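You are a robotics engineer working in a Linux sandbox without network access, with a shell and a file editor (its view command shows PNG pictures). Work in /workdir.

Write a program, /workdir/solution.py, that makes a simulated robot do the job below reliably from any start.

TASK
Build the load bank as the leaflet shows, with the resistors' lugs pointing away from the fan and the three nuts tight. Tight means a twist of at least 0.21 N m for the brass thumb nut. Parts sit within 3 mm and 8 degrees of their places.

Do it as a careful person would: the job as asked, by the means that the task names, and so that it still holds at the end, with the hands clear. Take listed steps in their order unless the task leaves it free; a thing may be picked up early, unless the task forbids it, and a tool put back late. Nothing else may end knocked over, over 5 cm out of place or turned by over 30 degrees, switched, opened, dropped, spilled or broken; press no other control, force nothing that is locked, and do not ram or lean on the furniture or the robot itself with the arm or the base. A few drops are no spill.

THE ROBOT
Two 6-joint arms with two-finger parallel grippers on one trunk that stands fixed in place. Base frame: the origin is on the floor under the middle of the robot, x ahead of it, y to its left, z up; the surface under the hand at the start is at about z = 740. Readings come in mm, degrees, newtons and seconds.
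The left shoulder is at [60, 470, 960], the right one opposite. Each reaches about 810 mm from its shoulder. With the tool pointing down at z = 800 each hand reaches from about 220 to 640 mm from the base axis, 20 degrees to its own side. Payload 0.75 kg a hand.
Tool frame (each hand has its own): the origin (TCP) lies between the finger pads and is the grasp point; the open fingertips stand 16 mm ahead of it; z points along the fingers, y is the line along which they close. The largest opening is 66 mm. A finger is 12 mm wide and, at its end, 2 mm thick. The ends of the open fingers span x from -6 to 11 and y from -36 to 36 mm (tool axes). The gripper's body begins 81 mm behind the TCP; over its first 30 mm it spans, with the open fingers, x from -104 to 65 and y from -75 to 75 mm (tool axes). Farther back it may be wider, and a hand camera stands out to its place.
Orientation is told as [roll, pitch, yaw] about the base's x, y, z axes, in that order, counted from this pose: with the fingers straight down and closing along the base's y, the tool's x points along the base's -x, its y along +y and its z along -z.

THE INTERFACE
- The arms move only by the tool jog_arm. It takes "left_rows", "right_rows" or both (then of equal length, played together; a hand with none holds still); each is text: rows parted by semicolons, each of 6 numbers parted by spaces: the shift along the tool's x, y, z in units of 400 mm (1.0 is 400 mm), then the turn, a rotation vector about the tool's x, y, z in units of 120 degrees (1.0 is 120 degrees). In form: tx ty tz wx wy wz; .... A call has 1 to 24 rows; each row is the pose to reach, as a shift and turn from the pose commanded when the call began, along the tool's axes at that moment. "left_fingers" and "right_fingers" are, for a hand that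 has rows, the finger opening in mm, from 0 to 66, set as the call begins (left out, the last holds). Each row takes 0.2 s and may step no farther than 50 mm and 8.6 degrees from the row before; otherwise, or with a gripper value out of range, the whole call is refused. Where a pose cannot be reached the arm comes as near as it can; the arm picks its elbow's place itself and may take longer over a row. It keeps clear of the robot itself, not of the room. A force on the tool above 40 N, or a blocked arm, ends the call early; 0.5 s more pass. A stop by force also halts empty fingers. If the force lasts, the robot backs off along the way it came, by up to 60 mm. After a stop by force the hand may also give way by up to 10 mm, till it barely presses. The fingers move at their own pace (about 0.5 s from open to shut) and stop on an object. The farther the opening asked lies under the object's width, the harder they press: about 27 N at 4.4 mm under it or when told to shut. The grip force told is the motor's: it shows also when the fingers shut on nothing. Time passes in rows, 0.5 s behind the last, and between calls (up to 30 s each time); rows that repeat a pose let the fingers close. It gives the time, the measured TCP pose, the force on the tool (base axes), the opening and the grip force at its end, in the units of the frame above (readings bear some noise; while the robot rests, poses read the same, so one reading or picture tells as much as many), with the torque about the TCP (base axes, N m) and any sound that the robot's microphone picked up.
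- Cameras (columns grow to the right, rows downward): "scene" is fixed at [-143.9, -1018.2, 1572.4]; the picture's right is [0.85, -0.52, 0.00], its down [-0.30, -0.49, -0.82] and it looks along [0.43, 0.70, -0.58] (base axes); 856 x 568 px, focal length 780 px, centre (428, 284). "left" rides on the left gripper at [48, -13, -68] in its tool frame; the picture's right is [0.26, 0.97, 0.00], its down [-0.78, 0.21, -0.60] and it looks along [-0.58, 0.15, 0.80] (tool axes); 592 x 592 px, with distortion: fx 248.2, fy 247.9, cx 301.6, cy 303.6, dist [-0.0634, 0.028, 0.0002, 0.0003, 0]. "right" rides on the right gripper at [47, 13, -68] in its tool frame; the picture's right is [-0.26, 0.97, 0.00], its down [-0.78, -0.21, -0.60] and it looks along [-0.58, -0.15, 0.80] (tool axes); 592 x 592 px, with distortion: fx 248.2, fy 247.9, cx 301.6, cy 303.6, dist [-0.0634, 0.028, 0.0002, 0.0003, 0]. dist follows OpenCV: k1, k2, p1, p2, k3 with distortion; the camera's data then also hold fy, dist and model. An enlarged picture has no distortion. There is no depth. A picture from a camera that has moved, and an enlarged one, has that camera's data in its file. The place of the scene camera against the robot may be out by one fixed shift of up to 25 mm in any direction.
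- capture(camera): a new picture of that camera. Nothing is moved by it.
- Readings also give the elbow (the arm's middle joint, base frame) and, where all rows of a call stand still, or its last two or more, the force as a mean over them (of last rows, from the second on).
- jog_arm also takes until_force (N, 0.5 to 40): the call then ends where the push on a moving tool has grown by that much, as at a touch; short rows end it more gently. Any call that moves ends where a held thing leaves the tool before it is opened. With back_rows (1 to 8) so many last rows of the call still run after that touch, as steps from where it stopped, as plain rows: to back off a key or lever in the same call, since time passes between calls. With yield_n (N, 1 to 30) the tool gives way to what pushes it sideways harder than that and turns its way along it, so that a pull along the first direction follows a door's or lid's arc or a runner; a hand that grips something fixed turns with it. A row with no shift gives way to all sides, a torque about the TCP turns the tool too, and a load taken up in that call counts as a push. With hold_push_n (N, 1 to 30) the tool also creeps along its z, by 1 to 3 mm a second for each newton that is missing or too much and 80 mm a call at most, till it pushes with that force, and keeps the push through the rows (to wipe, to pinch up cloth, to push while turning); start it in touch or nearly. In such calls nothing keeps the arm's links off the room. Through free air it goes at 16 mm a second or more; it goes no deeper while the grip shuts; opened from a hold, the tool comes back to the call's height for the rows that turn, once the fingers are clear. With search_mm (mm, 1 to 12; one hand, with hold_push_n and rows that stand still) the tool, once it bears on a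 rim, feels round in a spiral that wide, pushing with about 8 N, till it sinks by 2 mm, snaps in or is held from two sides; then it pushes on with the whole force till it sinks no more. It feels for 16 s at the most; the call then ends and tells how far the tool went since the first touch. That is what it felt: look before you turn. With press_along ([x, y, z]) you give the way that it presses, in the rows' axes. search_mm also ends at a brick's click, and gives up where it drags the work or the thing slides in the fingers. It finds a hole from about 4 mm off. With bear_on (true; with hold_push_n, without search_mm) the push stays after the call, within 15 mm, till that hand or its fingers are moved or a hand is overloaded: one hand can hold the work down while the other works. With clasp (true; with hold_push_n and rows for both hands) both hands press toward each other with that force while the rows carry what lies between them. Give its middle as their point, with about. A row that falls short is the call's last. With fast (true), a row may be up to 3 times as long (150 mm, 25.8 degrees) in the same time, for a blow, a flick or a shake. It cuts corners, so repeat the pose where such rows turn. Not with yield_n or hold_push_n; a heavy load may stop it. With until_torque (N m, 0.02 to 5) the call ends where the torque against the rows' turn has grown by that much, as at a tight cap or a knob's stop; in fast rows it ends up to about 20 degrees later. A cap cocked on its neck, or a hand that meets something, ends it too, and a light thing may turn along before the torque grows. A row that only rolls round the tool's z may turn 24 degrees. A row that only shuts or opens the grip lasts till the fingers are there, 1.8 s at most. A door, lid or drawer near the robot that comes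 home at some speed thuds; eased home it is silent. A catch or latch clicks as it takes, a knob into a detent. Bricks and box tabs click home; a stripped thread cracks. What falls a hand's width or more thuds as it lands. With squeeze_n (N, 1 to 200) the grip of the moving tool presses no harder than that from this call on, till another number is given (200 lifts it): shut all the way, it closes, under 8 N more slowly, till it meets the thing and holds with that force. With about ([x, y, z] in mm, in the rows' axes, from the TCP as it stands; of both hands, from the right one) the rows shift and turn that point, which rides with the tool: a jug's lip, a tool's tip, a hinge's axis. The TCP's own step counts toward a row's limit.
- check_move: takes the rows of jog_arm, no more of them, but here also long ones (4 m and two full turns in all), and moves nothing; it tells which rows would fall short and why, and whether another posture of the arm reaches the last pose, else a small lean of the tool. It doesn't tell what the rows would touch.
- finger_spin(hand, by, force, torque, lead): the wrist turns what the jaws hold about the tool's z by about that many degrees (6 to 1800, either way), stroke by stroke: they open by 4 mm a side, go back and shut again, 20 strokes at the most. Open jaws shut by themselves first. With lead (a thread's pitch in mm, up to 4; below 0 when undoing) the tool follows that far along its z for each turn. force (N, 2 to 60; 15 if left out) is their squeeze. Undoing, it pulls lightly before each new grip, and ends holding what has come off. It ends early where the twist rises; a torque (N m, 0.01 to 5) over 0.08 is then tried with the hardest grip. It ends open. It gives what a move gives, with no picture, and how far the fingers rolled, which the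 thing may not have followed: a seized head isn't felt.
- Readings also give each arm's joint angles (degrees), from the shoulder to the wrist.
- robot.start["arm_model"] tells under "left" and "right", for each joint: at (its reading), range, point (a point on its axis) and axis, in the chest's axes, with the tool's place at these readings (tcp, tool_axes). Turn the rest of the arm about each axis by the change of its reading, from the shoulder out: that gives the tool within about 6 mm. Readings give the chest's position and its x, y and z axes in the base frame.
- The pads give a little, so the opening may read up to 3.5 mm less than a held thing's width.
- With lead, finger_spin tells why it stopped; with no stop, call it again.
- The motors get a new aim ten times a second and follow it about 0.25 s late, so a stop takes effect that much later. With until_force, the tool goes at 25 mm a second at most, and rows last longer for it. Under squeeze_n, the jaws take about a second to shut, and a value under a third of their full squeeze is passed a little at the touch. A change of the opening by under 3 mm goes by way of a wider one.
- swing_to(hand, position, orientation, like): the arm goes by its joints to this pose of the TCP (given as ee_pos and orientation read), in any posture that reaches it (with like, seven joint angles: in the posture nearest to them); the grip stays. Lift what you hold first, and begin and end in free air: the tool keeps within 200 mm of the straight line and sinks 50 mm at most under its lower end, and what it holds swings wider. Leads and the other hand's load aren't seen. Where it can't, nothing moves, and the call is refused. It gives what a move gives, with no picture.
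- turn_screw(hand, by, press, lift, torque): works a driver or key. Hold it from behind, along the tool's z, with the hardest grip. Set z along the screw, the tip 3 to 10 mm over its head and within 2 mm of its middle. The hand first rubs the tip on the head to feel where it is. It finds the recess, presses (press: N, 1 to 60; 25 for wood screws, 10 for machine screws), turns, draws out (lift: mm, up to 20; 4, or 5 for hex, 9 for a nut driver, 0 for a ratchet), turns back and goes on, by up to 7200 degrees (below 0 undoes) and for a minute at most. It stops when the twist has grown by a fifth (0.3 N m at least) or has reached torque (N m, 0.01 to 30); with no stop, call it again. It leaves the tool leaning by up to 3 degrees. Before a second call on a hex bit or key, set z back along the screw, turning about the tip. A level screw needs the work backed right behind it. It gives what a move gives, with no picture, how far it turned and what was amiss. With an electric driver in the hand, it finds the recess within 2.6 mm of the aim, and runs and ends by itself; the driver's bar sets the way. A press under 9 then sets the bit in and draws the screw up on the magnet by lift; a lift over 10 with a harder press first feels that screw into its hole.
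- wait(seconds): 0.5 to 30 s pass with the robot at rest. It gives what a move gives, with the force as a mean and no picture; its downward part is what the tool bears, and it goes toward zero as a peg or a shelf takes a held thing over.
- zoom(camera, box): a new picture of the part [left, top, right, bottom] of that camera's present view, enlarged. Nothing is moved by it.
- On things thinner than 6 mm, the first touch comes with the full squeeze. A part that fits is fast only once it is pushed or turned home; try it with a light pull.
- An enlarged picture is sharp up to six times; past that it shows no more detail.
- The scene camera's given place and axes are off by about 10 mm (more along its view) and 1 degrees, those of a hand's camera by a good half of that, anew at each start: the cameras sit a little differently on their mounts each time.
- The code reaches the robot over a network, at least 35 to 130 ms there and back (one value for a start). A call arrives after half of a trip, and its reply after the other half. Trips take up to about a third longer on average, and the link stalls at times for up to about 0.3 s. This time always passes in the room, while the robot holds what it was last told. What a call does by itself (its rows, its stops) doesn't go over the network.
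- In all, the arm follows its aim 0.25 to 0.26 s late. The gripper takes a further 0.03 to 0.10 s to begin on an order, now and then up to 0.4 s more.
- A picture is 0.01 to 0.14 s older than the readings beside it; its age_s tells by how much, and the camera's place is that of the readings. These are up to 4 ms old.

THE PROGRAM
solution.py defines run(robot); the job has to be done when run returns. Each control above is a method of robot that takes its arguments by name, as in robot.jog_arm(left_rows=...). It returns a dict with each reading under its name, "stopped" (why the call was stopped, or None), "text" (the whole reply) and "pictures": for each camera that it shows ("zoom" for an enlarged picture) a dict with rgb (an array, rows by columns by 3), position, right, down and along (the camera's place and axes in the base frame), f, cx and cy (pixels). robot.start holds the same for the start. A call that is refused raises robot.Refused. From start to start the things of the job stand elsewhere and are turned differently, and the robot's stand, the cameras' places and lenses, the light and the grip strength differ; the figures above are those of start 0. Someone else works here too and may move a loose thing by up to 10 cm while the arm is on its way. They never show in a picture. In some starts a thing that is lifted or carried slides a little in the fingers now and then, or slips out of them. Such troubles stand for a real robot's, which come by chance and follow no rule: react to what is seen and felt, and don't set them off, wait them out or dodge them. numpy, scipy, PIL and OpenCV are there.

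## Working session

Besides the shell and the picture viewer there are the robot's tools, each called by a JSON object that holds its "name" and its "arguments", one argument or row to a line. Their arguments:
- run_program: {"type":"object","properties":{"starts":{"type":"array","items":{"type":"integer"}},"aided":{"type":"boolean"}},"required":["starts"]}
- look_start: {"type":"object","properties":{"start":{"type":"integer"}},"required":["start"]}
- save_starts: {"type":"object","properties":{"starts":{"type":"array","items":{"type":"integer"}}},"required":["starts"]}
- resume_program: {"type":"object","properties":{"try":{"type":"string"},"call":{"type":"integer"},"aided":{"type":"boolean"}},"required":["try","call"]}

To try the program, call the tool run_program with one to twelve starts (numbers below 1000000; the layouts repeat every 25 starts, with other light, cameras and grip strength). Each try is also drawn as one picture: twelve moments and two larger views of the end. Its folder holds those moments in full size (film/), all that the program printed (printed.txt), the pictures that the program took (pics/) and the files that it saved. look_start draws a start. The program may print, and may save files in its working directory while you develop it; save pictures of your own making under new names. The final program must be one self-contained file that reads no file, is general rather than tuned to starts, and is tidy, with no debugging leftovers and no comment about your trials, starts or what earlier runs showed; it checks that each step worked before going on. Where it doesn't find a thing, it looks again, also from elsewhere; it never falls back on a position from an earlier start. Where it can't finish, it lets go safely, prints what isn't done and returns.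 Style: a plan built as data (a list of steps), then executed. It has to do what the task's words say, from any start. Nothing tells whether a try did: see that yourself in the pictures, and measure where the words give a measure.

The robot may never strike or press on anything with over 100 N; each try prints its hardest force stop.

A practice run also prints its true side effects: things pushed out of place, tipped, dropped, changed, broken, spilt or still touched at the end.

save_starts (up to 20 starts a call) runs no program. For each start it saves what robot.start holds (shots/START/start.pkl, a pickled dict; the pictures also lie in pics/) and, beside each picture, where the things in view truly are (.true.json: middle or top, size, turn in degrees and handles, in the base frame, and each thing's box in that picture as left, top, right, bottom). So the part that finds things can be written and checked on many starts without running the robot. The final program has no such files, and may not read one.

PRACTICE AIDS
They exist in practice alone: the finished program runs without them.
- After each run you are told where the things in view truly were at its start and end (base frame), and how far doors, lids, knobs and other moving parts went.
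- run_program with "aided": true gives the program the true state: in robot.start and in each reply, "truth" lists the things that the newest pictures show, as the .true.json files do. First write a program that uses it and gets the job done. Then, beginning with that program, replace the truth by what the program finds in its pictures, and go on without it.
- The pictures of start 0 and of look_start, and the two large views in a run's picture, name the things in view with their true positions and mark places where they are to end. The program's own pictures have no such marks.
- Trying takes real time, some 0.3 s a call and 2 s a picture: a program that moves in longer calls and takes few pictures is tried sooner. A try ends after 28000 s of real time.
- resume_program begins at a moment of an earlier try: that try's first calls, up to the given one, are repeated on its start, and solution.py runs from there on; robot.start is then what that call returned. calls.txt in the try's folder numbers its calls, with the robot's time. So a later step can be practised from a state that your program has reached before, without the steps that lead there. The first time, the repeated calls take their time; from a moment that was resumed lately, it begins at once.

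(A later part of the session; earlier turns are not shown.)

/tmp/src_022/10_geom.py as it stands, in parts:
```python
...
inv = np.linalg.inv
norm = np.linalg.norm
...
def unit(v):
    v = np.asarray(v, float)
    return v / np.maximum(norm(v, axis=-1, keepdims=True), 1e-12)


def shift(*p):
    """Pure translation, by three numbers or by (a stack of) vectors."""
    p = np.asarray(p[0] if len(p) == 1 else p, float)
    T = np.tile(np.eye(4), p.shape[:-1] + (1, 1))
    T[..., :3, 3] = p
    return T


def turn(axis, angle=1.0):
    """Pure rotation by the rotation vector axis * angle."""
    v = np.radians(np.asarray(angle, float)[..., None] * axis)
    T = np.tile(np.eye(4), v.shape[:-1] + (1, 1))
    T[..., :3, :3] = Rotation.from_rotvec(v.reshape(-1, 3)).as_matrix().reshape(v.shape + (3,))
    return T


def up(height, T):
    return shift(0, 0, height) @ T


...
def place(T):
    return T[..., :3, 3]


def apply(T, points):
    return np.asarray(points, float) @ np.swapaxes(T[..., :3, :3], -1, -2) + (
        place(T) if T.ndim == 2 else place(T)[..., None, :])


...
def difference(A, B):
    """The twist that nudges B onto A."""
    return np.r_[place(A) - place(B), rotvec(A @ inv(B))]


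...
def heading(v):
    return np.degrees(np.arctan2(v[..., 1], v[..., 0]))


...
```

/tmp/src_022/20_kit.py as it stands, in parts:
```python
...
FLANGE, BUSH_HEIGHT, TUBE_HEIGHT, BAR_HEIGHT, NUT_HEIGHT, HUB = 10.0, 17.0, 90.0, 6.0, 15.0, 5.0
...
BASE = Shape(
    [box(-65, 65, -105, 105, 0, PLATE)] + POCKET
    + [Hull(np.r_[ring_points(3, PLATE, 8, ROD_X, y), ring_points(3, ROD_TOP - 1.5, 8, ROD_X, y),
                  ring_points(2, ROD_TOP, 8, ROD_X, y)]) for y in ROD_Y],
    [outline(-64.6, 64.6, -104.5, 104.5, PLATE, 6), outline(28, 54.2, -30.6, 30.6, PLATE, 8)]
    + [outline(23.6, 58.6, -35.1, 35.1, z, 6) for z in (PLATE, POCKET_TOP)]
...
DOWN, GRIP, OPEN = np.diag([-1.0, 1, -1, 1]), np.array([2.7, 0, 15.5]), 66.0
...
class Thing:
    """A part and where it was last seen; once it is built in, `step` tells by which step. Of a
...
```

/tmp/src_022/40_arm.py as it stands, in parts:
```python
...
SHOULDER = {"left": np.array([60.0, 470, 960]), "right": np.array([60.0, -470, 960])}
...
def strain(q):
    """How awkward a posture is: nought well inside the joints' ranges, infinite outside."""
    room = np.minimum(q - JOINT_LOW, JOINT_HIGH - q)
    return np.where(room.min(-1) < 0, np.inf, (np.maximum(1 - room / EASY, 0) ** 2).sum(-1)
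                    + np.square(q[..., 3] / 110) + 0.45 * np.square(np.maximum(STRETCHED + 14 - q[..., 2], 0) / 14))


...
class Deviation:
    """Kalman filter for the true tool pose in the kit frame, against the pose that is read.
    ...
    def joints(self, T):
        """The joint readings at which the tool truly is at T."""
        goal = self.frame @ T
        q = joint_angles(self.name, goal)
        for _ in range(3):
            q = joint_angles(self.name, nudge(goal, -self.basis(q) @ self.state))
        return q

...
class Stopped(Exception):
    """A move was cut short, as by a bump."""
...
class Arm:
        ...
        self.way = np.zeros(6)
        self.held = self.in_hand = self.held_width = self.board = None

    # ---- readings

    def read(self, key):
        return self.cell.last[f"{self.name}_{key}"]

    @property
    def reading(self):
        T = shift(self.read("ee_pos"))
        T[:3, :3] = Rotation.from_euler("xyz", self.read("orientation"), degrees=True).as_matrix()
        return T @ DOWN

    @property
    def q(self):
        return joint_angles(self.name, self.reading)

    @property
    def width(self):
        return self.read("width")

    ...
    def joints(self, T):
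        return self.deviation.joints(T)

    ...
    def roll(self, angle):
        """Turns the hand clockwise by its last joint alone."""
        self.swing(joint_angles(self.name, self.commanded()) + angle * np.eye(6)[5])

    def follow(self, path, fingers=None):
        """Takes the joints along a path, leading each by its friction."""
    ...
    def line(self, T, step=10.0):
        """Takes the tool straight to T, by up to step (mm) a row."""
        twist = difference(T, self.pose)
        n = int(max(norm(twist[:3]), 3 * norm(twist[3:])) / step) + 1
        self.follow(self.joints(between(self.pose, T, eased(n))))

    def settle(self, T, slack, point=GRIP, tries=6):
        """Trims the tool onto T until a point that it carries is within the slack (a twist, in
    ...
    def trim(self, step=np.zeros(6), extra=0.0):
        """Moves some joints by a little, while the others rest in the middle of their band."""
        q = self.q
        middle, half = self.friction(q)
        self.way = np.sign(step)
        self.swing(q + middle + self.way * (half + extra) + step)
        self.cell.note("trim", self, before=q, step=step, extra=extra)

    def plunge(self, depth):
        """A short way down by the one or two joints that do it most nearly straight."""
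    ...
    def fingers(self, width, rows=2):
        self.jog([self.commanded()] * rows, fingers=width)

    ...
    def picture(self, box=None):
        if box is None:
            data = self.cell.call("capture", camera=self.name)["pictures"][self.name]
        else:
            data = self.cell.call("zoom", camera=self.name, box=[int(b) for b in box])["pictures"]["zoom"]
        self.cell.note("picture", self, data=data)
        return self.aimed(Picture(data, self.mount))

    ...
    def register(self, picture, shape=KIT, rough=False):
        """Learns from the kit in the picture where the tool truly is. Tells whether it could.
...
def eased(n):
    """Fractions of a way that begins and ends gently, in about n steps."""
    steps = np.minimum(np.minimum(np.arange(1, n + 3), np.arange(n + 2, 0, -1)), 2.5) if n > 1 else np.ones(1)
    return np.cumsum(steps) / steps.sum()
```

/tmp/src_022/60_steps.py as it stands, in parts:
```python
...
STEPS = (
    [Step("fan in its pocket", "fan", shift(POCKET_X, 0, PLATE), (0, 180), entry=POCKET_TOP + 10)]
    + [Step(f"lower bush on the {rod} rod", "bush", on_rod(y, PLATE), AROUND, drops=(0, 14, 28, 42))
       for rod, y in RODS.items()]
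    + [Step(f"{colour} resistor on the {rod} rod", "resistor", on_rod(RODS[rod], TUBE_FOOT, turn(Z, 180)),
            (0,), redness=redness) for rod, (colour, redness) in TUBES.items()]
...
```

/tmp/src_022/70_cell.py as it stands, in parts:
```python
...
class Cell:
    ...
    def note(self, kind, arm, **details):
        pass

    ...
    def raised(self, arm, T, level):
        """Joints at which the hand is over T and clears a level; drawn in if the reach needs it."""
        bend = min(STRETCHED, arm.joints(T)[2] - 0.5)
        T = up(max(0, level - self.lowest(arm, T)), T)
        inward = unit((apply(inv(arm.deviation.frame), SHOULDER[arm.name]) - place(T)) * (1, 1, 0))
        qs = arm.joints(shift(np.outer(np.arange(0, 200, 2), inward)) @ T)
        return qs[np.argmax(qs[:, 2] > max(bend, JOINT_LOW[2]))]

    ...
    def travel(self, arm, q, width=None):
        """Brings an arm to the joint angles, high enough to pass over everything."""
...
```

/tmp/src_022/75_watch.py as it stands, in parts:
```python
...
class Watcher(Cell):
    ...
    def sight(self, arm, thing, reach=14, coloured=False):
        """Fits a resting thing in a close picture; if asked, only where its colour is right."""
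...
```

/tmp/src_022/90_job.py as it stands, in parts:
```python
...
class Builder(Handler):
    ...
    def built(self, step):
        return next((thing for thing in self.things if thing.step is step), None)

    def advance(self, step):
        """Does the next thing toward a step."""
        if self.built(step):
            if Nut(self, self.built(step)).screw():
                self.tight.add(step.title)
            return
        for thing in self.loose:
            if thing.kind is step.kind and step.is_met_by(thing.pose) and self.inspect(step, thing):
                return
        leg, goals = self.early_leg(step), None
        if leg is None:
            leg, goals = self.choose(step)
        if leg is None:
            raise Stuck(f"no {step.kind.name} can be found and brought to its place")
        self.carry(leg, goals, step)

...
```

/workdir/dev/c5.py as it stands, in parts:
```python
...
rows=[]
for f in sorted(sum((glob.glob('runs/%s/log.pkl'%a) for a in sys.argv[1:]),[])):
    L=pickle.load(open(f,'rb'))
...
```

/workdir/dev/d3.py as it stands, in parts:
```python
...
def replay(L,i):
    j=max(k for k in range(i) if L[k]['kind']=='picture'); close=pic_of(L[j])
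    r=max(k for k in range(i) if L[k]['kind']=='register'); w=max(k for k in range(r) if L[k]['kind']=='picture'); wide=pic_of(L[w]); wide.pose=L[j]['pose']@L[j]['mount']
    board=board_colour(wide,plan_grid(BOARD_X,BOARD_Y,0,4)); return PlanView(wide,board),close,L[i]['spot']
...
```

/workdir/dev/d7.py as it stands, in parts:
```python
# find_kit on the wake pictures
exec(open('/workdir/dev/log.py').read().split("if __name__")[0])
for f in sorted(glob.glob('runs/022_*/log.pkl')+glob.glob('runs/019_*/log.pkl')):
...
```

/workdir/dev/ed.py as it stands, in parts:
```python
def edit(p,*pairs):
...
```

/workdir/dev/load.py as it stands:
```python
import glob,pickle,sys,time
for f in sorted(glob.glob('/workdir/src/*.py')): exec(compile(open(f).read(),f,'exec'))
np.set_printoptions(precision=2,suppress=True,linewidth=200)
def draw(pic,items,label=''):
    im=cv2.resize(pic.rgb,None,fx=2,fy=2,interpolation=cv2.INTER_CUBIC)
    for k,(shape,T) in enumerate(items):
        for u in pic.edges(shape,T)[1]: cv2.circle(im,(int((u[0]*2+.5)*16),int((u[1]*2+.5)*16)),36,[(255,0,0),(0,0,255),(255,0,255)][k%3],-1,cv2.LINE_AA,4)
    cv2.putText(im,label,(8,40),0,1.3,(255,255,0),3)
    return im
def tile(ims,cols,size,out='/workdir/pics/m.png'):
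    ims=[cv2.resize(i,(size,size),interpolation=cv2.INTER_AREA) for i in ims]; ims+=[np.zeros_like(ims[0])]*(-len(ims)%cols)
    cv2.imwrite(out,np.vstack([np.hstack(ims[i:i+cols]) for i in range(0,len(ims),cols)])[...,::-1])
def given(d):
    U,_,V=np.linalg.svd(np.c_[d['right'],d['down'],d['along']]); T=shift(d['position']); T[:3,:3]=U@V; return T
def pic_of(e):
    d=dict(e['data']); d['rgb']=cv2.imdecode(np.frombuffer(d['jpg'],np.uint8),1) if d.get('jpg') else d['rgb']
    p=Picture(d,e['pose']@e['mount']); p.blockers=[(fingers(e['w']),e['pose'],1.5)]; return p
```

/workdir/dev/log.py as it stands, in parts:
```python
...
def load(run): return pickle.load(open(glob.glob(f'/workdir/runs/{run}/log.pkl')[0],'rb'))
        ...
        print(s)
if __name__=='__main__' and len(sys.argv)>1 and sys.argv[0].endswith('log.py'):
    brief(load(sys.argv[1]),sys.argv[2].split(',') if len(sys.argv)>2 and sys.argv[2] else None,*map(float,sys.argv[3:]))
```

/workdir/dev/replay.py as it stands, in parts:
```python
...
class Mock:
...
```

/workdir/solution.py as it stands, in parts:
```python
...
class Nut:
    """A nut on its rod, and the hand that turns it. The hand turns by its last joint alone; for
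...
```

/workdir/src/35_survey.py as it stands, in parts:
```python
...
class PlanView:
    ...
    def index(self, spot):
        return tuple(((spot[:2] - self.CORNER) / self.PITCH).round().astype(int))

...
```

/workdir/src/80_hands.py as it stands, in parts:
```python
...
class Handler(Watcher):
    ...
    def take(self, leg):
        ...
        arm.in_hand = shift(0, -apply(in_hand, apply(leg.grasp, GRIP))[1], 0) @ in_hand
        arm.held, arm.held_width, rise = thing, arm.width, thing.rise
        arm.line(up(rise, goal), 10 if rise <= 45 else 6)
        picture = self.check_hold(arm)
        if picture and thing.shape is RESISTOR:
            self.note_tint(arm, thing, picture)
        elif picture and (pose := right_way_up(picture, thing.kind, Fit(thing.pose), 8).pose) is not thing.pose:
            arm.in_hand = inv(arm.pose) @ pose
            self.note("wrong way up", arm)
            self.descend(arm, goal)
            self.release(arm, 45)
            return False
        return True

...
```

```bash
cd /workdir && python3 dev/log.py 022_start26 "register,sight,inspect,led in,lined up,blocked,stirred,leg" 790 1345 | grep -v "sight q0.[6-9]" | cut -c1-130 | head -90
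```

```text
## nut tight on the left rod
## nut tight on the middle rod
915 810 r leg nut c0.4 [ -49. -172.    0.][15. 15.] seat
919 814 r register q0.65 n82 -2.2 -0.3 -0.4 0.1 -0.2 -0.2
929 820 r register q0.50 n30 -1.4 -2.8 4.1 0.3 1.5 -0.0
937 828 r leg nut c0.4 [ -47. -172.    2.][15. 15.] seat
941 835 r register q0.62 n69 -0.9 0.4 0.2 -0.3 -0.2 0.3
943 835 r sight q0.03 11.7 -7.1 3.0 -0.0 0.0 -0.0
949 838 r register q0.67 n102 -0.3 0.5 0.1 -0.1 -0.3 -0.1
965 847 r register q0.74 n137 0.5 -0.2 -0.7 -0.0 -0.1 -0.1
980 847 r leg nut c0.4 [-220. -177.   -8.][15. 15.] seat
984 856 r register q0.62 n99 0.6 -0.3 0.4 -0.1 0.0 0.1
990 859 r register q0.66 n46 1.1 -0.1 -0.5 -0.3 -0.1 -0.1
1003 874 r register q0.44 n37 -2.0 1.6 2.8 0.2 -0.1 0.7
1006 874 r register q0.00 n0 0.0 0.0 0.0 -0.0 0.0 0.0
1017 883 r lined up -0.0 -0.1 0.6 -0.1 -0.0 0.2 F[-1. -2. -2.]
1022 884 r blocked sunk=-0.62
1024 886 r stirred sunk=-0.57
1025 886 r blocked sunk=-0.57
1027 889 r stirred sunk=-0.3
1031 891 r led in beside=6.47 depth=-1.54 turned=4.6
1036 896 r register q0.48 n40 -2.0 1.4 2.4 0.1 -0.2 0.8
1039 896 r register q0.00 n0 0.0 0.0 0.0 -0.0 0.0 -0.0
1042 898 r lined up 0.4 0.1 -2.4 -0.1 -0.1 -0.2 F[-10.  -8.  -1.]
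1047 899 r blocked sunk=-0.71
1049 902 r stirred sunk=-0.78
1050 902 r blocked sunk=-0.78
1052 904 r stirred sunk=3.7
1056 906 r led in beside=7.69 depth=3.62 turned=0.58
1061 912 r register q0.46 n37 -0.8 4.6 -0.4 0.1 -0.1 0.5
1064 912 r register q0.00 n0 0.0 0.0 0.0 -0.0 0.0 0.0
1069 915 r lined up -0.1 0.1 -0.1 -0.3 -0.1 0.1 F[ 0.  0. -3.]
1074 916 r blocked sunk=-0.85
1076 919 r stirred sunk=4.02
1077 919 r blocked sunk=4.02
1079 921 r stirred sunk=4.16
1083 924 r led in beside=6.56 depth=3.9 turned=0.57
1088 928 r register q0.45 n36 -1.0 4.6 -0.5 0.0 -0.2 0.4
1091 928 r register q0.00 n0 0.0 0.0 0.0 -0.0 0.0 -0.0
1093 930 r lined up -0.1 0.1 1.7 0.0 0.2 -0.2 F[23. 17.  1.]
1098 931 r blocked sunk=-0.5
1100 933 r stirred sunk=-0.39
1101 933 r blocked sunk=-0.39
1103 936 r stirred sunk=-0.06
1107 938 r led in beside=4.3 depth=-1.22 turned=4.6
1112 943 r register q0.47 n38 -2.5 1.3 2.8 0.2 -0.2 0.9
1115 943 r register q0.00 n0 0.0 0.0 0.0 0.0 0.0 0.0
1118 946 r lined up 0.0 0.1 -0.6 -0.2 -0.1 0.1 F[-6. -5.  2.]
1123 946 r blocked sunk=-0.7
1125 949 r stirred sunk=4.2
1126 949 r blocked sunk=4.2
1128 951 r stirred sunk=4.1
1132 954 r led in beside=8.9 depth=3.78 turned=1.08
1137 958 r register q0.45 n37 -1.6 3.6 0.4 -0.0 -0.1 0.5
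1140 958 r register q0.00 n0 0.0 0.0 0.0 0.0 -0.0 0.0
1147 964 r lined up 0.4 -0.1 0.8 -0.6 0.0 0.1 F[-2. -2. -3.]
1152 965 r blocked sunk=-0.53
1154 968 r stirred sunk=-0.49
1155 968 r blocked sunk=-0.49
1157 970 r stirred sunk=4.12
1161 972 r led in beside=5.69 depth=3.95 turned=0.83
1166 983 r register q0.80 n47 -4.6 -10.2 0.4 0.2 -0.0 4.5
1174 990 r leg nut c0.3 [-149.  -40.    0.][8. 8.] seat
1178 993 r register q0.61 n81 1.2 0.8 0.4 -0.2 0.3 -0.0
1186 998 r register q0.62 n53 -0.7 0.3 0.2 0.1 0.0 0.0
1200 1010 r register q1.00 n67 1.2 0.3 0.3 0.2 0.1 0.1
1203 1010 r register q0.00 n0 0.0 0.0 0.0 -0.0 -0.0 0.0
1213 1019 r lined up 0.2 -0.1 1.2 -0.2 -0.3 0.1 F[19. 16. -0.]
1221 1022 r led in beside=0.46 depth=8.11 turned=0.79
1225 1025 r register q1.00 n52 0.3 -0.2 -0.8 0.0 -0.0 0.1
1228 1025 r inspect quality=0.73 count=91.29 miss=[0.69 6.59 0.36]
1232 1033 r register q0.93 n74 -0.5 -0.5 -0.0 0.1 -0.2 -0.1
## nut tight on the right rod
1302 1172 r leg nut c0.2 [-118. -130.    0.][0. 0.] seat
1306 1174 r register q0.50 n72 0.6 0.8 0.9 -0.1 0.4 -0.2
1310 1177 r register q0.84 n59 -1.4 0.3 0.9 0.1 0.2 -0.2
1323 1189 r register q0.91 n80 0.2 0.8 0.0 0.1 -0.1 0.1
1326 1189 r register q0.00 n0 0.0 0.0 0.0 0.0 -0.0 -0.0
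1334 1196 r lined up 0.4 0.1 1.3 0.0 -0.1 -0.1 F[-5. -4. -2.]
1342 1199 r led in beside=0.6 depth=8.11 turned=0.47
1346 1202 r register q0.86 n57 0.4 -0.3 -0.3 -0.0 -0.0 0.2
1349 1202 r inspect quality=0.73 count=90.2 miss=[0.36 5.61 0.82]
1353 1206 r register q0.90 n72 -0.4 0.1 0.6 0.1 -0.1 -0.1
## nut tight on the left rod
1411 1337 r register q0.73 n56 0.4 0.6 -0.4 0.1 -0.1 0.0
1413 1337 r sight q0.18 5.3 2.1 0.0 1.7 0.9 -0.1
1418 1340 r register q0.74 n57 -0.6 0.1 0.1 -0.0 -0.1 -0.0
1420 1340 r sight q0.18 5.9 -1.5 -2.8 0.2 0.4 -0.0
1425 1344 r register q0.73 n56 -0.1 -0.0 -0.0 -0.0 -0.0 0.0
1427 1344 r sight q0.18 2.0 2.4 1.9 -0.7 -2.0 -0.1
```

```bash
cd /workdir && cat > dev/d8.py <<'EOF'
# lead-in summary: per try Y/n, with s for each stir
exec(open('/workdir/dev/log.py').read().split("if __name__")[0])
for f in sorted(sum((glob.glob('runs/%s/log.pkl'%a) for a in sys.argv[1:]),[])):
    L=pickle.load(open(f,'rb')); out={}
    for e in L:
        if e['kind'] in('lined up','stirred','led in','wrong way up'):
            k=[x.title for x in STEPS].index(e['tag']); out[k]=out.get(k,'')+{'lined up':'.','stirred':'s','wrong way up':'W'}.get(e['kind'],'Y' if e.get('depth',0)>4.1 and e.get('beside',9)<4 else 'n')
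    print(f[5:-8],' '.join('%d:%s'%(k,v) for k,v in out.items() if v!='.Y'))
EOF
python3 dev/d8.py '022_*'
```

```text
022_start26 2:.sY 7:.sY 12:.ssn.ssn.ssn.ssn.ssn.ssn.Y
022_start27 1:.sY 8:.sY
022_start28 1:.ssY
022_start29 1:.sY 8:.sY 13:.ssn.Y
022_start30 12:.
022_start31 9:.sY 10:.ssn.Y 12:.sY
022_start32 6:.n.n.Y 7:.ssY 8:.sY
022_start33 0:..Y 10:.sY
022_start34 8:.sY 10:...ssn..ssn.ssn.Y
022_start35 3:.sY 7:..sY 12:.ssY
022_start36 13:.ssn.Y
022_start37 7:.sY 8:.sY 10:.ssn.Y 11:.sY 12:.ssn.Y
```

```bash
cd /workdir && cat > src/85_nuts.py <<'EOF'


# ======================================================================================
# Turning the nuts.
# ======================================================================================

TIGHT, AMPLE = 0.21, 0.30  # N m: what the job asks for, and where the hand stops turning


class NutTurner:
    """Runs a nut down its rod and pulls it tight, stroke by stroke. A stroke takes the hand
    from the angle -span to +span, clockwise. The twist is read at the wrist's last joint."""

    OPENING = 39.0

    def __init__(self, cell, arm, thing, lean, span):
        self.cell, self.arm, self.thing, self.lean, self.span = cell, arm, thing, lean, span
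        self.away = heading(thing.middle - arm.shoulder)
        self.free = []  # readings while the nut runs freely

    @property
    def gap(self):
        return place(self.thing.pose)[2] - self.thing.step.floor

    @property
    def rim(self):
        return place(self.thing.pose) + (HUB + NUT_HEIGHT) / 2 * Z

    def measure(self, reach=7):
        """Finds the nut against the hand."""
        fit = self.cell.sight(self.arm, self.thing, reach)
        if fit.quality < 0.4:
            fit = self.cell.sight(self.arm, self.thing, 18)
        if fit.quality < 0.4:
            raise Stopped("the nut cannot be made out")
        self.thing.pose = shift(apply(fit.pose, (0, 0, NUT_HEIGHT)) - NUT_HEIGHT * Z)

    def approach(self):
        """Brings the open fingers down round the nut."""
        arm = self.arm
        self.thing.pose = up(np.clip(self.gap, 0, 8), self.thing.step.seat)
        self.cell.travel(arm, arm.joints(up(34, self.tool(-self.span))), self.OPENING + 5)
        arm.register(arm.picture(), BASE)
        self.measure()
        above = up(15, self.tool(-self.span))
        arm.line(above)
        arm.settle(above, (2, 2, 3, 1.5, 1.5, 5), tries=4)
        arm.line(up(2, self.tool(-self.span)), 5)

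    def grip(self, angle):
        """Centres the hand on the nut and shuts it."""
        arm = self.arm
        for _ in range(3):
            self.measure()
            before = arm.pose
            left = arm.settle(self.tool(angle), self.SLACK, self.PIVOT, tries=8)
            if left < 1.5 and norm(place(arm.pose) - place(before)) < 6:
                break
        if left > 2.5:
            raise Stopped("the hand cannot be centred on the nut")
        if arm.way[:5].any():
            arm.trim()
        arm.fingers(0)
        self.cell.note("nut grip", arm, gap=self.gap, left=left, force=arm.read("gripper_force"), lean=self.lean)
        if not 24 < arm.width < 31:
            raise Stopped("the fingers did not shut on the nut")

    def stroke(self, press):
        """Turns the nut by one stroke, and goes back open. Gives the greatest twist it bore."""
        arm, angle, twists = self.arm, -self.span, [0.0]
        self.grip(angle)
        width = arm.width
        while angle < self.span and arm.width > width - 2.6 and not self.enough(twists):
            goal = min(angle + self.pace(twists), self.span)
            self.wind(angle, goal, press)
            angle, press = goal, 0
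            twists.append((arm.twist - np.median(self.free + [self.FRICTION] * 2)) / np.cos(np.radians(self.lean)))
            if twists[-1] < 0.07:
                self.free.append(arm.twist)
        self.cell.note("stroke", arm, twists=np.array(twists), off=difference(arm.pose, self.tool(angle))[:3])
        arm.fingers(self.OPENING)
        if place(arm.pose)[2] < place(self.tool(angle))[2] - 2.5:
            arm.settle(self.tool(angle), (2, 2, 2, 3, 3, 9), tries=3)
        self.wind(angle, -self.span)
        return max(twists)

    def back_off(self):
        """Undoes a nut that snags before it is down."""
        self.wind(-self.span, self.span)
        self.grip(self.span)
        self.wind(self.span, -self.span)
        self.arm.fingers(self.OPENING)

    def screw(self):
        """Tells whether the nut ends seated and tight."""
        self.approach()
        gaps, pulls, snags, turn_of = [], [], 0, int(360 / self.span)
        while len(gaps) < 6 * turn_of + 8 and snags < 3 and not self.is_tight(pulls):
            idle = len(gaps) > turn_of and gaps[-turn_of - 1] - self.gap < 0.7 and self.gap > 2
            twist = self.stroke(press=3 * idle)
            gaps.append(self.gap)
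            if twist > TIGHT + 0.04 and self.gap > 2.8:
                self.back_off()
                snags += 1
            elif twist > TIGHT - 0.03 and self.gap < 2.8:
                pulls.append(twist)
        self.arm.fingers(self.OPENING + 5)
        self.arm.line(up(24, self.arm.pose))
        self.cell.note("nut done", self.arm, best=max(pulls, default=0), gap=self.gap)
        return self.is_tight(pulls)


class Roller(NutTurner):
    """For a nut that the hand can stand over: only the wrist's last joint turns."""

    SLACK, PIVOT, FRICTION = (0.8, 0.8, 1.8, 1.5, 1.5, 6), GRIP[2] * Z, 0.08

    def tool(self, angle):
        return (shift(self.rim) @ turn(Z, self.away) @ turn(Y, -self.lean) @ DOWN
                @ turn(Z, angle) @ shift(0, 0, 3.5 - GRIP[2]))

    def wind(self, start, end, press=0):
        if press:
            self.arm.plunge(press)
        self.arm.roll(end - start)

    def pace(self, twists):
        return 7 if max(twists[-3:]) > 0.09 or len(twists) < 3 and self.gap < 1.7 else 22 if self.gap < 2.3 else 81

    def enough(self, twists):
        """Whether the twist is ample, or the fingers have ridden over the knurl."""
        rides = max(twists) > TIGHT - 0.04 and twists[-1] < max(twists) - 0.11
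        return rides or np.mean(twists[-2:]) > AMPLE or twists[-1] > AMPLE + 0.05

    def is_tight(self, pulls):
        return max(pulls, default=0) > (AMPLE - 0.03 if len(pulls) < 3 else TIGHT + 0.02)


class Swinger(NutTurner):
    """For a far nut: the hand leans back, and the whole arm swings it round the rod. The twist
    is read less well so; the nut is turned on until the fingers ride over its knurl."""

    SLACK, PIVOT, FRICTION = (1.3, 1.3, 1.8, 1.5, 1.5, 3), GRIP, -0.07

    def tool(self, angle):
        return shift(self.rim) @ turn(Z, self.away - angle) @ turn(Y, -self.lean) @ DOWN @ shift(2 * Z - GRIP)

    def wind(self, start, end, press=0):
        n = int(abs(end - start) / 7) + 1
        angles = start + (end - start) * (eased(n) if n > 3 else np.arange(1, n + 1) / n)
        self.arm.follow(self.arm.joints(up(-press, self.tool(angles))))

    def pace(self, twists):
        return 2 * self.span if self.gap > 1.3 else 10

    def enough(self, twists):
        return max(twists) > 2 * AMPLE

    def is_tight(self, pulls):
        return len(pulls) >= 3 and max(pulls) > TIGHT + 0.02


def nut_turner(cell, thing):
    """The better way, arm and posture in which to turn a nut."""
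    options = []
    for arm in cell.arms:
        turners = [(np.square(lean / 11), Roller(cell, arm, thing, lean, 161.0)) for lean in range(6)]
        turners += [(0.9 + 30 / span + np.square((lean - 36) / 15), Swinger(cell, arm, thing, lean, span))
                    for lean in (33, 38, 43) for span in (40.0, 45.0, 50.0, 55.0, 60.0)]
        for cost, turner in turners:
            ends = (0.0,) if isinstance(turner, Roller) else (-turner.span, 0.0, turner.span)
            cost += strain(arm.joints(turner.tool(np.array(ends)))).max() + 0.2 * (arm is not cell.active)
            options.append((cost, turner))
    return min(options, key=lambda option: option[0])[1]
EOF
python3 - <<'EOF'
exec(open('/workdir/dev/ed.py').read())
edit('90_job.py',("if Nut(self, self.built(step)).screw():","if nut_turner(self, self.built(step)).screw():"))
edit('40_arm.py',("""    @property
    def twist(self):""","""    @property
    def shoulder(self):
        return apply(inv(self.deviation.frame), SHOULDER[self.name])

    @property
    def twist(self):"""))
edit('70_cell.py',("unit((apply(inv(arm.deviation.frame), SHOULDER[arm.name]) - place(T))","unit((arm.shoulder - place(T))"))
EOF
cat > dev/d9.py <<'EOF'
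exec(open('/workdir/dev/replay.py').read())
c=Mock('008_start0'); c.arms=[c.arms['right'],c.arms['left']]; c.active=None
for bx in(470,520):
  for by in(-190,-140,-90,-40,10):
    for a in c.arms: a.deviation=Deviation(a.name,shift(bx,by,748))
    out=''
    for step in STEPS[-3:]:
        t=Thing(step.kind,up(6,step.seat)); t.step=step; n=nut_turner(c,t); q=n.arm.joints(n.tool(np.array([-n.span,0,n.span])))
        out+=' | %s %s lean%d span%d d%.0f el%.0f q4 %.0f q5 %.0f q6 %.0f'%(type(n).__name__[0],n.arm.name[0],n.lean,n.span,norm((t.middle-n.arm.shoulder)[:2]),q[:,2].min(),abs(q[:,3]).max(),q[:,4].min(),abs(q[:,5]).max())
    print(bx,by,out)
EOF
python3 dev/d9.py
```

```text
470 -190  | R r lean0 span161 d517 el67 q4 0 q5 77 q6 161 | R r lean0 span161 d476 el81 q4 0 q5 71 q6 161 | R r lean0 span161 d441 el92 q4 0 q5 67 q6 161
470 -140  | R r lean2 span161 d552 el55 q4 0 q5 80 q6 161 | R r lean0 span161 d507 el71 q4 0 q5 76 q6 161 | R r lean0 span161 d467 el84 q4 0 q5 70 q6 161
470 -90  | R r lean5 span161 d588 el40 q4 0 q5 84 q6 161 | R r lean1 span161 d541 el58 q4 0 q5 80 q6 161 | R r lean0 span161 d497 el74 q4 0 q5 74 q6 161
470 -40  | R l lean5 span161 d588 el40 q4 0 q5 84 q6 161 | R r lean5 span161 d577 el47 q4 0 q5 81 q6 161 | R r lean0 span161 d531 el61 q4 0 q5 80 q6 161
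470 10  | R l lean2 span161 d552 el55 q4 0 q5 80 q6 161 | S l lean38 span60 d600 el58 q4 39 q5 26 q6 84 | R r lean4 span161 d566 el51 q4 0 q5 80 q6 161
520 -190  | R r lean3 span161 d555 el55 q4 0 q5 79 q6 161 | R r lean0 span161 d517 el67 q4 0 q5 77 q6 161 | R r lean0 span161 d485 el78 q4 0 q5 72 q6 161
520 -140  | R r lean5 span161 d588 el41 q4 0 q5 84 q6 161 | R r lean2 span161 d546 el58 q4 0 q5 79 q6 161 | R r lean0 span161 d509 el70 q4 0 q5 76 q6 161
520 -90  | S r lean38 span50 d622 el58 q4 37 q5 29 q6 74 | R r lean5 span161 d578 el47 q4 0 q5 81 q6 161 | R r lean0 span161 d537 el58 q4 0 q5 81 q6 161
520 -40  | S l lean38 span50 d622 el58 q4 37 q5 29 q6 74 | S r lean38 span55 d612 el58 q4 38 q5 28 q6 79 | R r lean5 span161 d568 el53 q4 0 q5 79 q6 161
520 10  | R l lean5 span161 d588 el41 q4 0 q5 84 q6 161 | S l lean38 span45 d633 el57 q4 36 q5 31 q6 69 | S r lean38 span60 d601 el58 q4 39 q5 26 q6 84
```

```bash
cd /workdir && wc -l src/*.py && cat src/85_nuts.py
```

```text
   223 src/10_geom.py
   183 src/20_kit.py
   188 src/30_vision.py
   291 src/35_survey.py
   426 src/40_arm.py
   197 src/50_plan.py
    58 src/60_steps.py
   139 src/70_cell.py
   148 src/75_watch.py
   244 src/80_hands.py
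   174 src/85_nuts.py
   186 src/90_job.py
  2457 total


# ======================================================================================
# Turning the nuts.
# ======================================================================================

TIGHT, AMPLE = 0.21, 0.30  # N m: what the job asks for, and where the hand stops turning


class NutTurner:
    """Runs a nut down its rod and pulls it tight, stroke by stroke. A stroke takes the hand
    from the angle -span to +span, clockwise. The twist is read at the wrist's last joint."""

    OPENING = 39.0

    def __init__(self, cell, arm, thing, lean, span):
        self.cell, self.arm, self.thing, self.lean, self.span = cell, arm, thing, lean, span
        self.away = heading(thing.middle - arm.shoulder)
        self.free = []  # readings while the nut runs freely

    @property
    def gap(self):
        return place(self.thing.pose)[2] - self.thing.step.floor

    @property
    def rim(self):
        return place(self.thing.pose) + (HUB + NUT_HEIGHT) / 2 * Z

    def measure(self, reach=7):
        """Finds the nut against the hand."""
        fit = self.cell.sight(self.arm, self.thing, reach)
        if fit.quality < 0.4:
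            fit = self.cell.sight(self.arm, self.thing, 18)
        if fit.quality < 0.4:
            raise Stopped("the nut cannot be made out")
        self.thing.pose = shift(apply(fit.pose, (0, 0, NUT_HEIGHT)) - NUT_HEIGHT * Z)

    def approach(self):
        """Brings the open fingers down round the nut."""
        arm = self.arm
        self.thing.pose = up(np.clip(self.gap, 0, 8), self.thing.step.seat)
        self.cell.travel(arm, arm.joints(up(34, self.tool(-self.span))), self.OPENING + 5)
        arm.register(arm.picture(), BASE)
        self.measure()
        above = up(15, self.tool(-self.span))
        arm.line(above)
        arm.settle(above, (2, 2, 3, 1.5, 1.5, 5), tries=4)
        arm.line(up(2, self.tool(-self.span)), 5)

    def grip(self, angle):
        """Centres the hand on the nut and shuts it."""
        arm = self.arm
        for _ in range(3):
            self.measure()
            before = arm.pose
            left = arm.settle(self.tool(angle), self.SLACK, self.PIVOT, tries=8)
            if left < 1.5 and norm(place(arm.pose) - place(before)) < 6:
                break
        if left > 2.5:
            raise Stopped("the hand cannot be centred on the nut")
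        if arm.way[:5].any():
            arm.trim()
        arm.fingers(0)
        self.cell.note("nut grip", arm, gap=self.gap, left=left, force=arm.read("gripper_force"), lean=self.lean)
        if not 24 < arm.width < 31:
            raise Stopped("the fingers did not shut on the nut")

    def stroke(self, press):
        """Turns the nut by one stroke, and goes back open. Gives the greatest twist it bore."""
        arm, angle, twists = self.arm, -self.span, [0.0]
        self.grip(angle)
        width = arm.width
        while angle < self.span and arm.width > width - 2.6 and not self.enough(twists):
            goal = min(angle + self.pace(twists), self.span)
            self.wind(angle, goal, press)
            angle, press = goal, 0
            twists.append((arm.twist - np.median(self.free + [self.FRICTION] * 2)) / np.cos(np.radians(self.lean)))
            if twists[-1] < 0.07:
                self.free.append(arm.twist)
        self.cell.note("stroke", arm, twists=np.array(twists), off=difference(arm.pose, self.tool(angle))[:3])
        arm.fingers(self.OPENING)
        if place(arm.pose)[2] < place(self.tool(angle))[2] - 2.5:
            arm.settle(self.tool(angle), (2, 2, 2, 3, 3, 9), tries=3)
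        self.wind(angle, -self.span)
        return max(twists)

    def back_off(self):
        """Undoes a nut that snags before it is down."""
        self.wind(-self.span, self.span)
        self.grip(self.span)
        self.wind(self.span, -self.span)
        self.arm.fingers(self.OPENING)

    def screw(self):
        """Tells whether the nut ends seated and tight."""
        self.approach()
        gaps, pulls, snags, turn_of = [], [], 0, int(360 / self.span)
        while len(gaps) < 6 * turn_of + 8 and snags < 3 and not self.is_tight(pulls):
            idle = len(gaps) > turn_of and gaps[-turn_of - 1] - self.gap < 0.7 and self.gap > 2
            twist = self.stroke(press=3 * idle)
            gaps.append(self.gap)
            if twist > TIGHT + 0.04 and self.gap > 2.8:
                self.back_off()
                snags += 1
            elif twist > TIGHT - 0.03 and self.gap < 2.8:
                pulls.append(twist)
        self.arm.fingers(self.OPENING + 5)
        self.arm.line(up(24, self.arm.pose))
        self.cell.note("nut done", self.arm, best=max(pulls, default=0), gap=self.gap)
        return self.is_tight(pulls)


class Roller(NutTurner):
    """For a nut that the hand can stand over: only the wrist's last joint turns."""

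    SLACK, PIVOT, FRICTION = (0.8, 0.8, 1.8, 1.5, 1.5, 6), GRIP[2] * Z, 0.08

    def tool(self, angle):
        return (shift(self.rim) @ turn(Z, self.away) @ turn(Y, -self.lean) @ DOWN
                @ turn(Z, angle) @ shift(0, 0, 3.5 - GRIP[2]))

    def wind(self, start, end, press=0):
        if press:
            self.arm.plunge(press)
        self.arm.roll(end - start)

    def pace(self, twists):
        return 7 if max(twists[-3:]) > 0.09 or len(twists) < 3 and self.gap < 1.7 else 22 if self.gap < 2.3 else 81

    def enough(self, twists):
        """Whether the twist is ample, or the fingers have ridden over the knurl."""
        rides = max(twists) > TIGHT - 0.04 and twists[-1] < max(twists) - 0.11
        return rides or np.mean(twists[-2:]) > AMPLE or twists[-1] > AMPLE + 0.05

    def is_tight(self, pulls):
        return max(pulls, default=0) > (AMPLE - 0.03 if len(pulls) < 3 else TIGHT + 0.02)


class Swinger(NutTurner):
    """For a far nut: the hand leans back, and the whole arm swings it round the rod. The twist
    is read less well so; the nut is turned on until the fingers ride over its knurl."""

    SLACK, PIVOT, FRICTION = (1.3, 1.3, 1.8, 1.5, 1.5, 3), GRIP, -0.07

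    def tool(self, angle):
        return shift(self.rim) @ turn(Z, self.away - angle) @ turn(Y, -self.lean) @ DOWN @ shift(2 * Z - GRIP)

    def wind(self, start, end, press=0):
        n = int(abs(end - start) / 7) + 1
        angles = start + (end - start) * (eased(n) if n > 3 else np.arange(1, n + 1) / n)
        self.arm.follow(self.arm.joints(up(-press, self.tool(angles))))

    def pace(self, twists):
        return 2 * self.span if self.gap > 1.3 else 10

    def enough(self, twists):
        return max(twists) > 2 * AMPLE

    def is_tight(self, pulls):
        return len(pulls) >= 3 and max(pulls) > TIGHT + 0.02


def nut_turner(cell, thing):
    """The better way, arm and posture in which to turn a nut."""
    options = []
    for arm in cell.arms:
        turners = [(np.square(lean / 11), Roller(cell, arm, thing, lean, 161.0)) for lean in range(6)]
        turners += [(0.9 + 30 / span + np.square((lean - 36) / 15), Swinger(cell, arm, thing, lean, span))
                    for lean in (33, 38, 43) for span in (40.0, 45.0, 50.0, 55.0, 60.0)]
        for cost, turner in turners:
            ends = (0.0,) if isinstance(turner, Roller) else (-turner.span, 0.0, turner.span)
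            cost += strain(arm.joints(turner.tool(np.array(ends)))).max() + 0.2 * (arm is not cell.active)
            options.append((cost, turner))
    return min(options, key=lambda option: option[0])[1]
```

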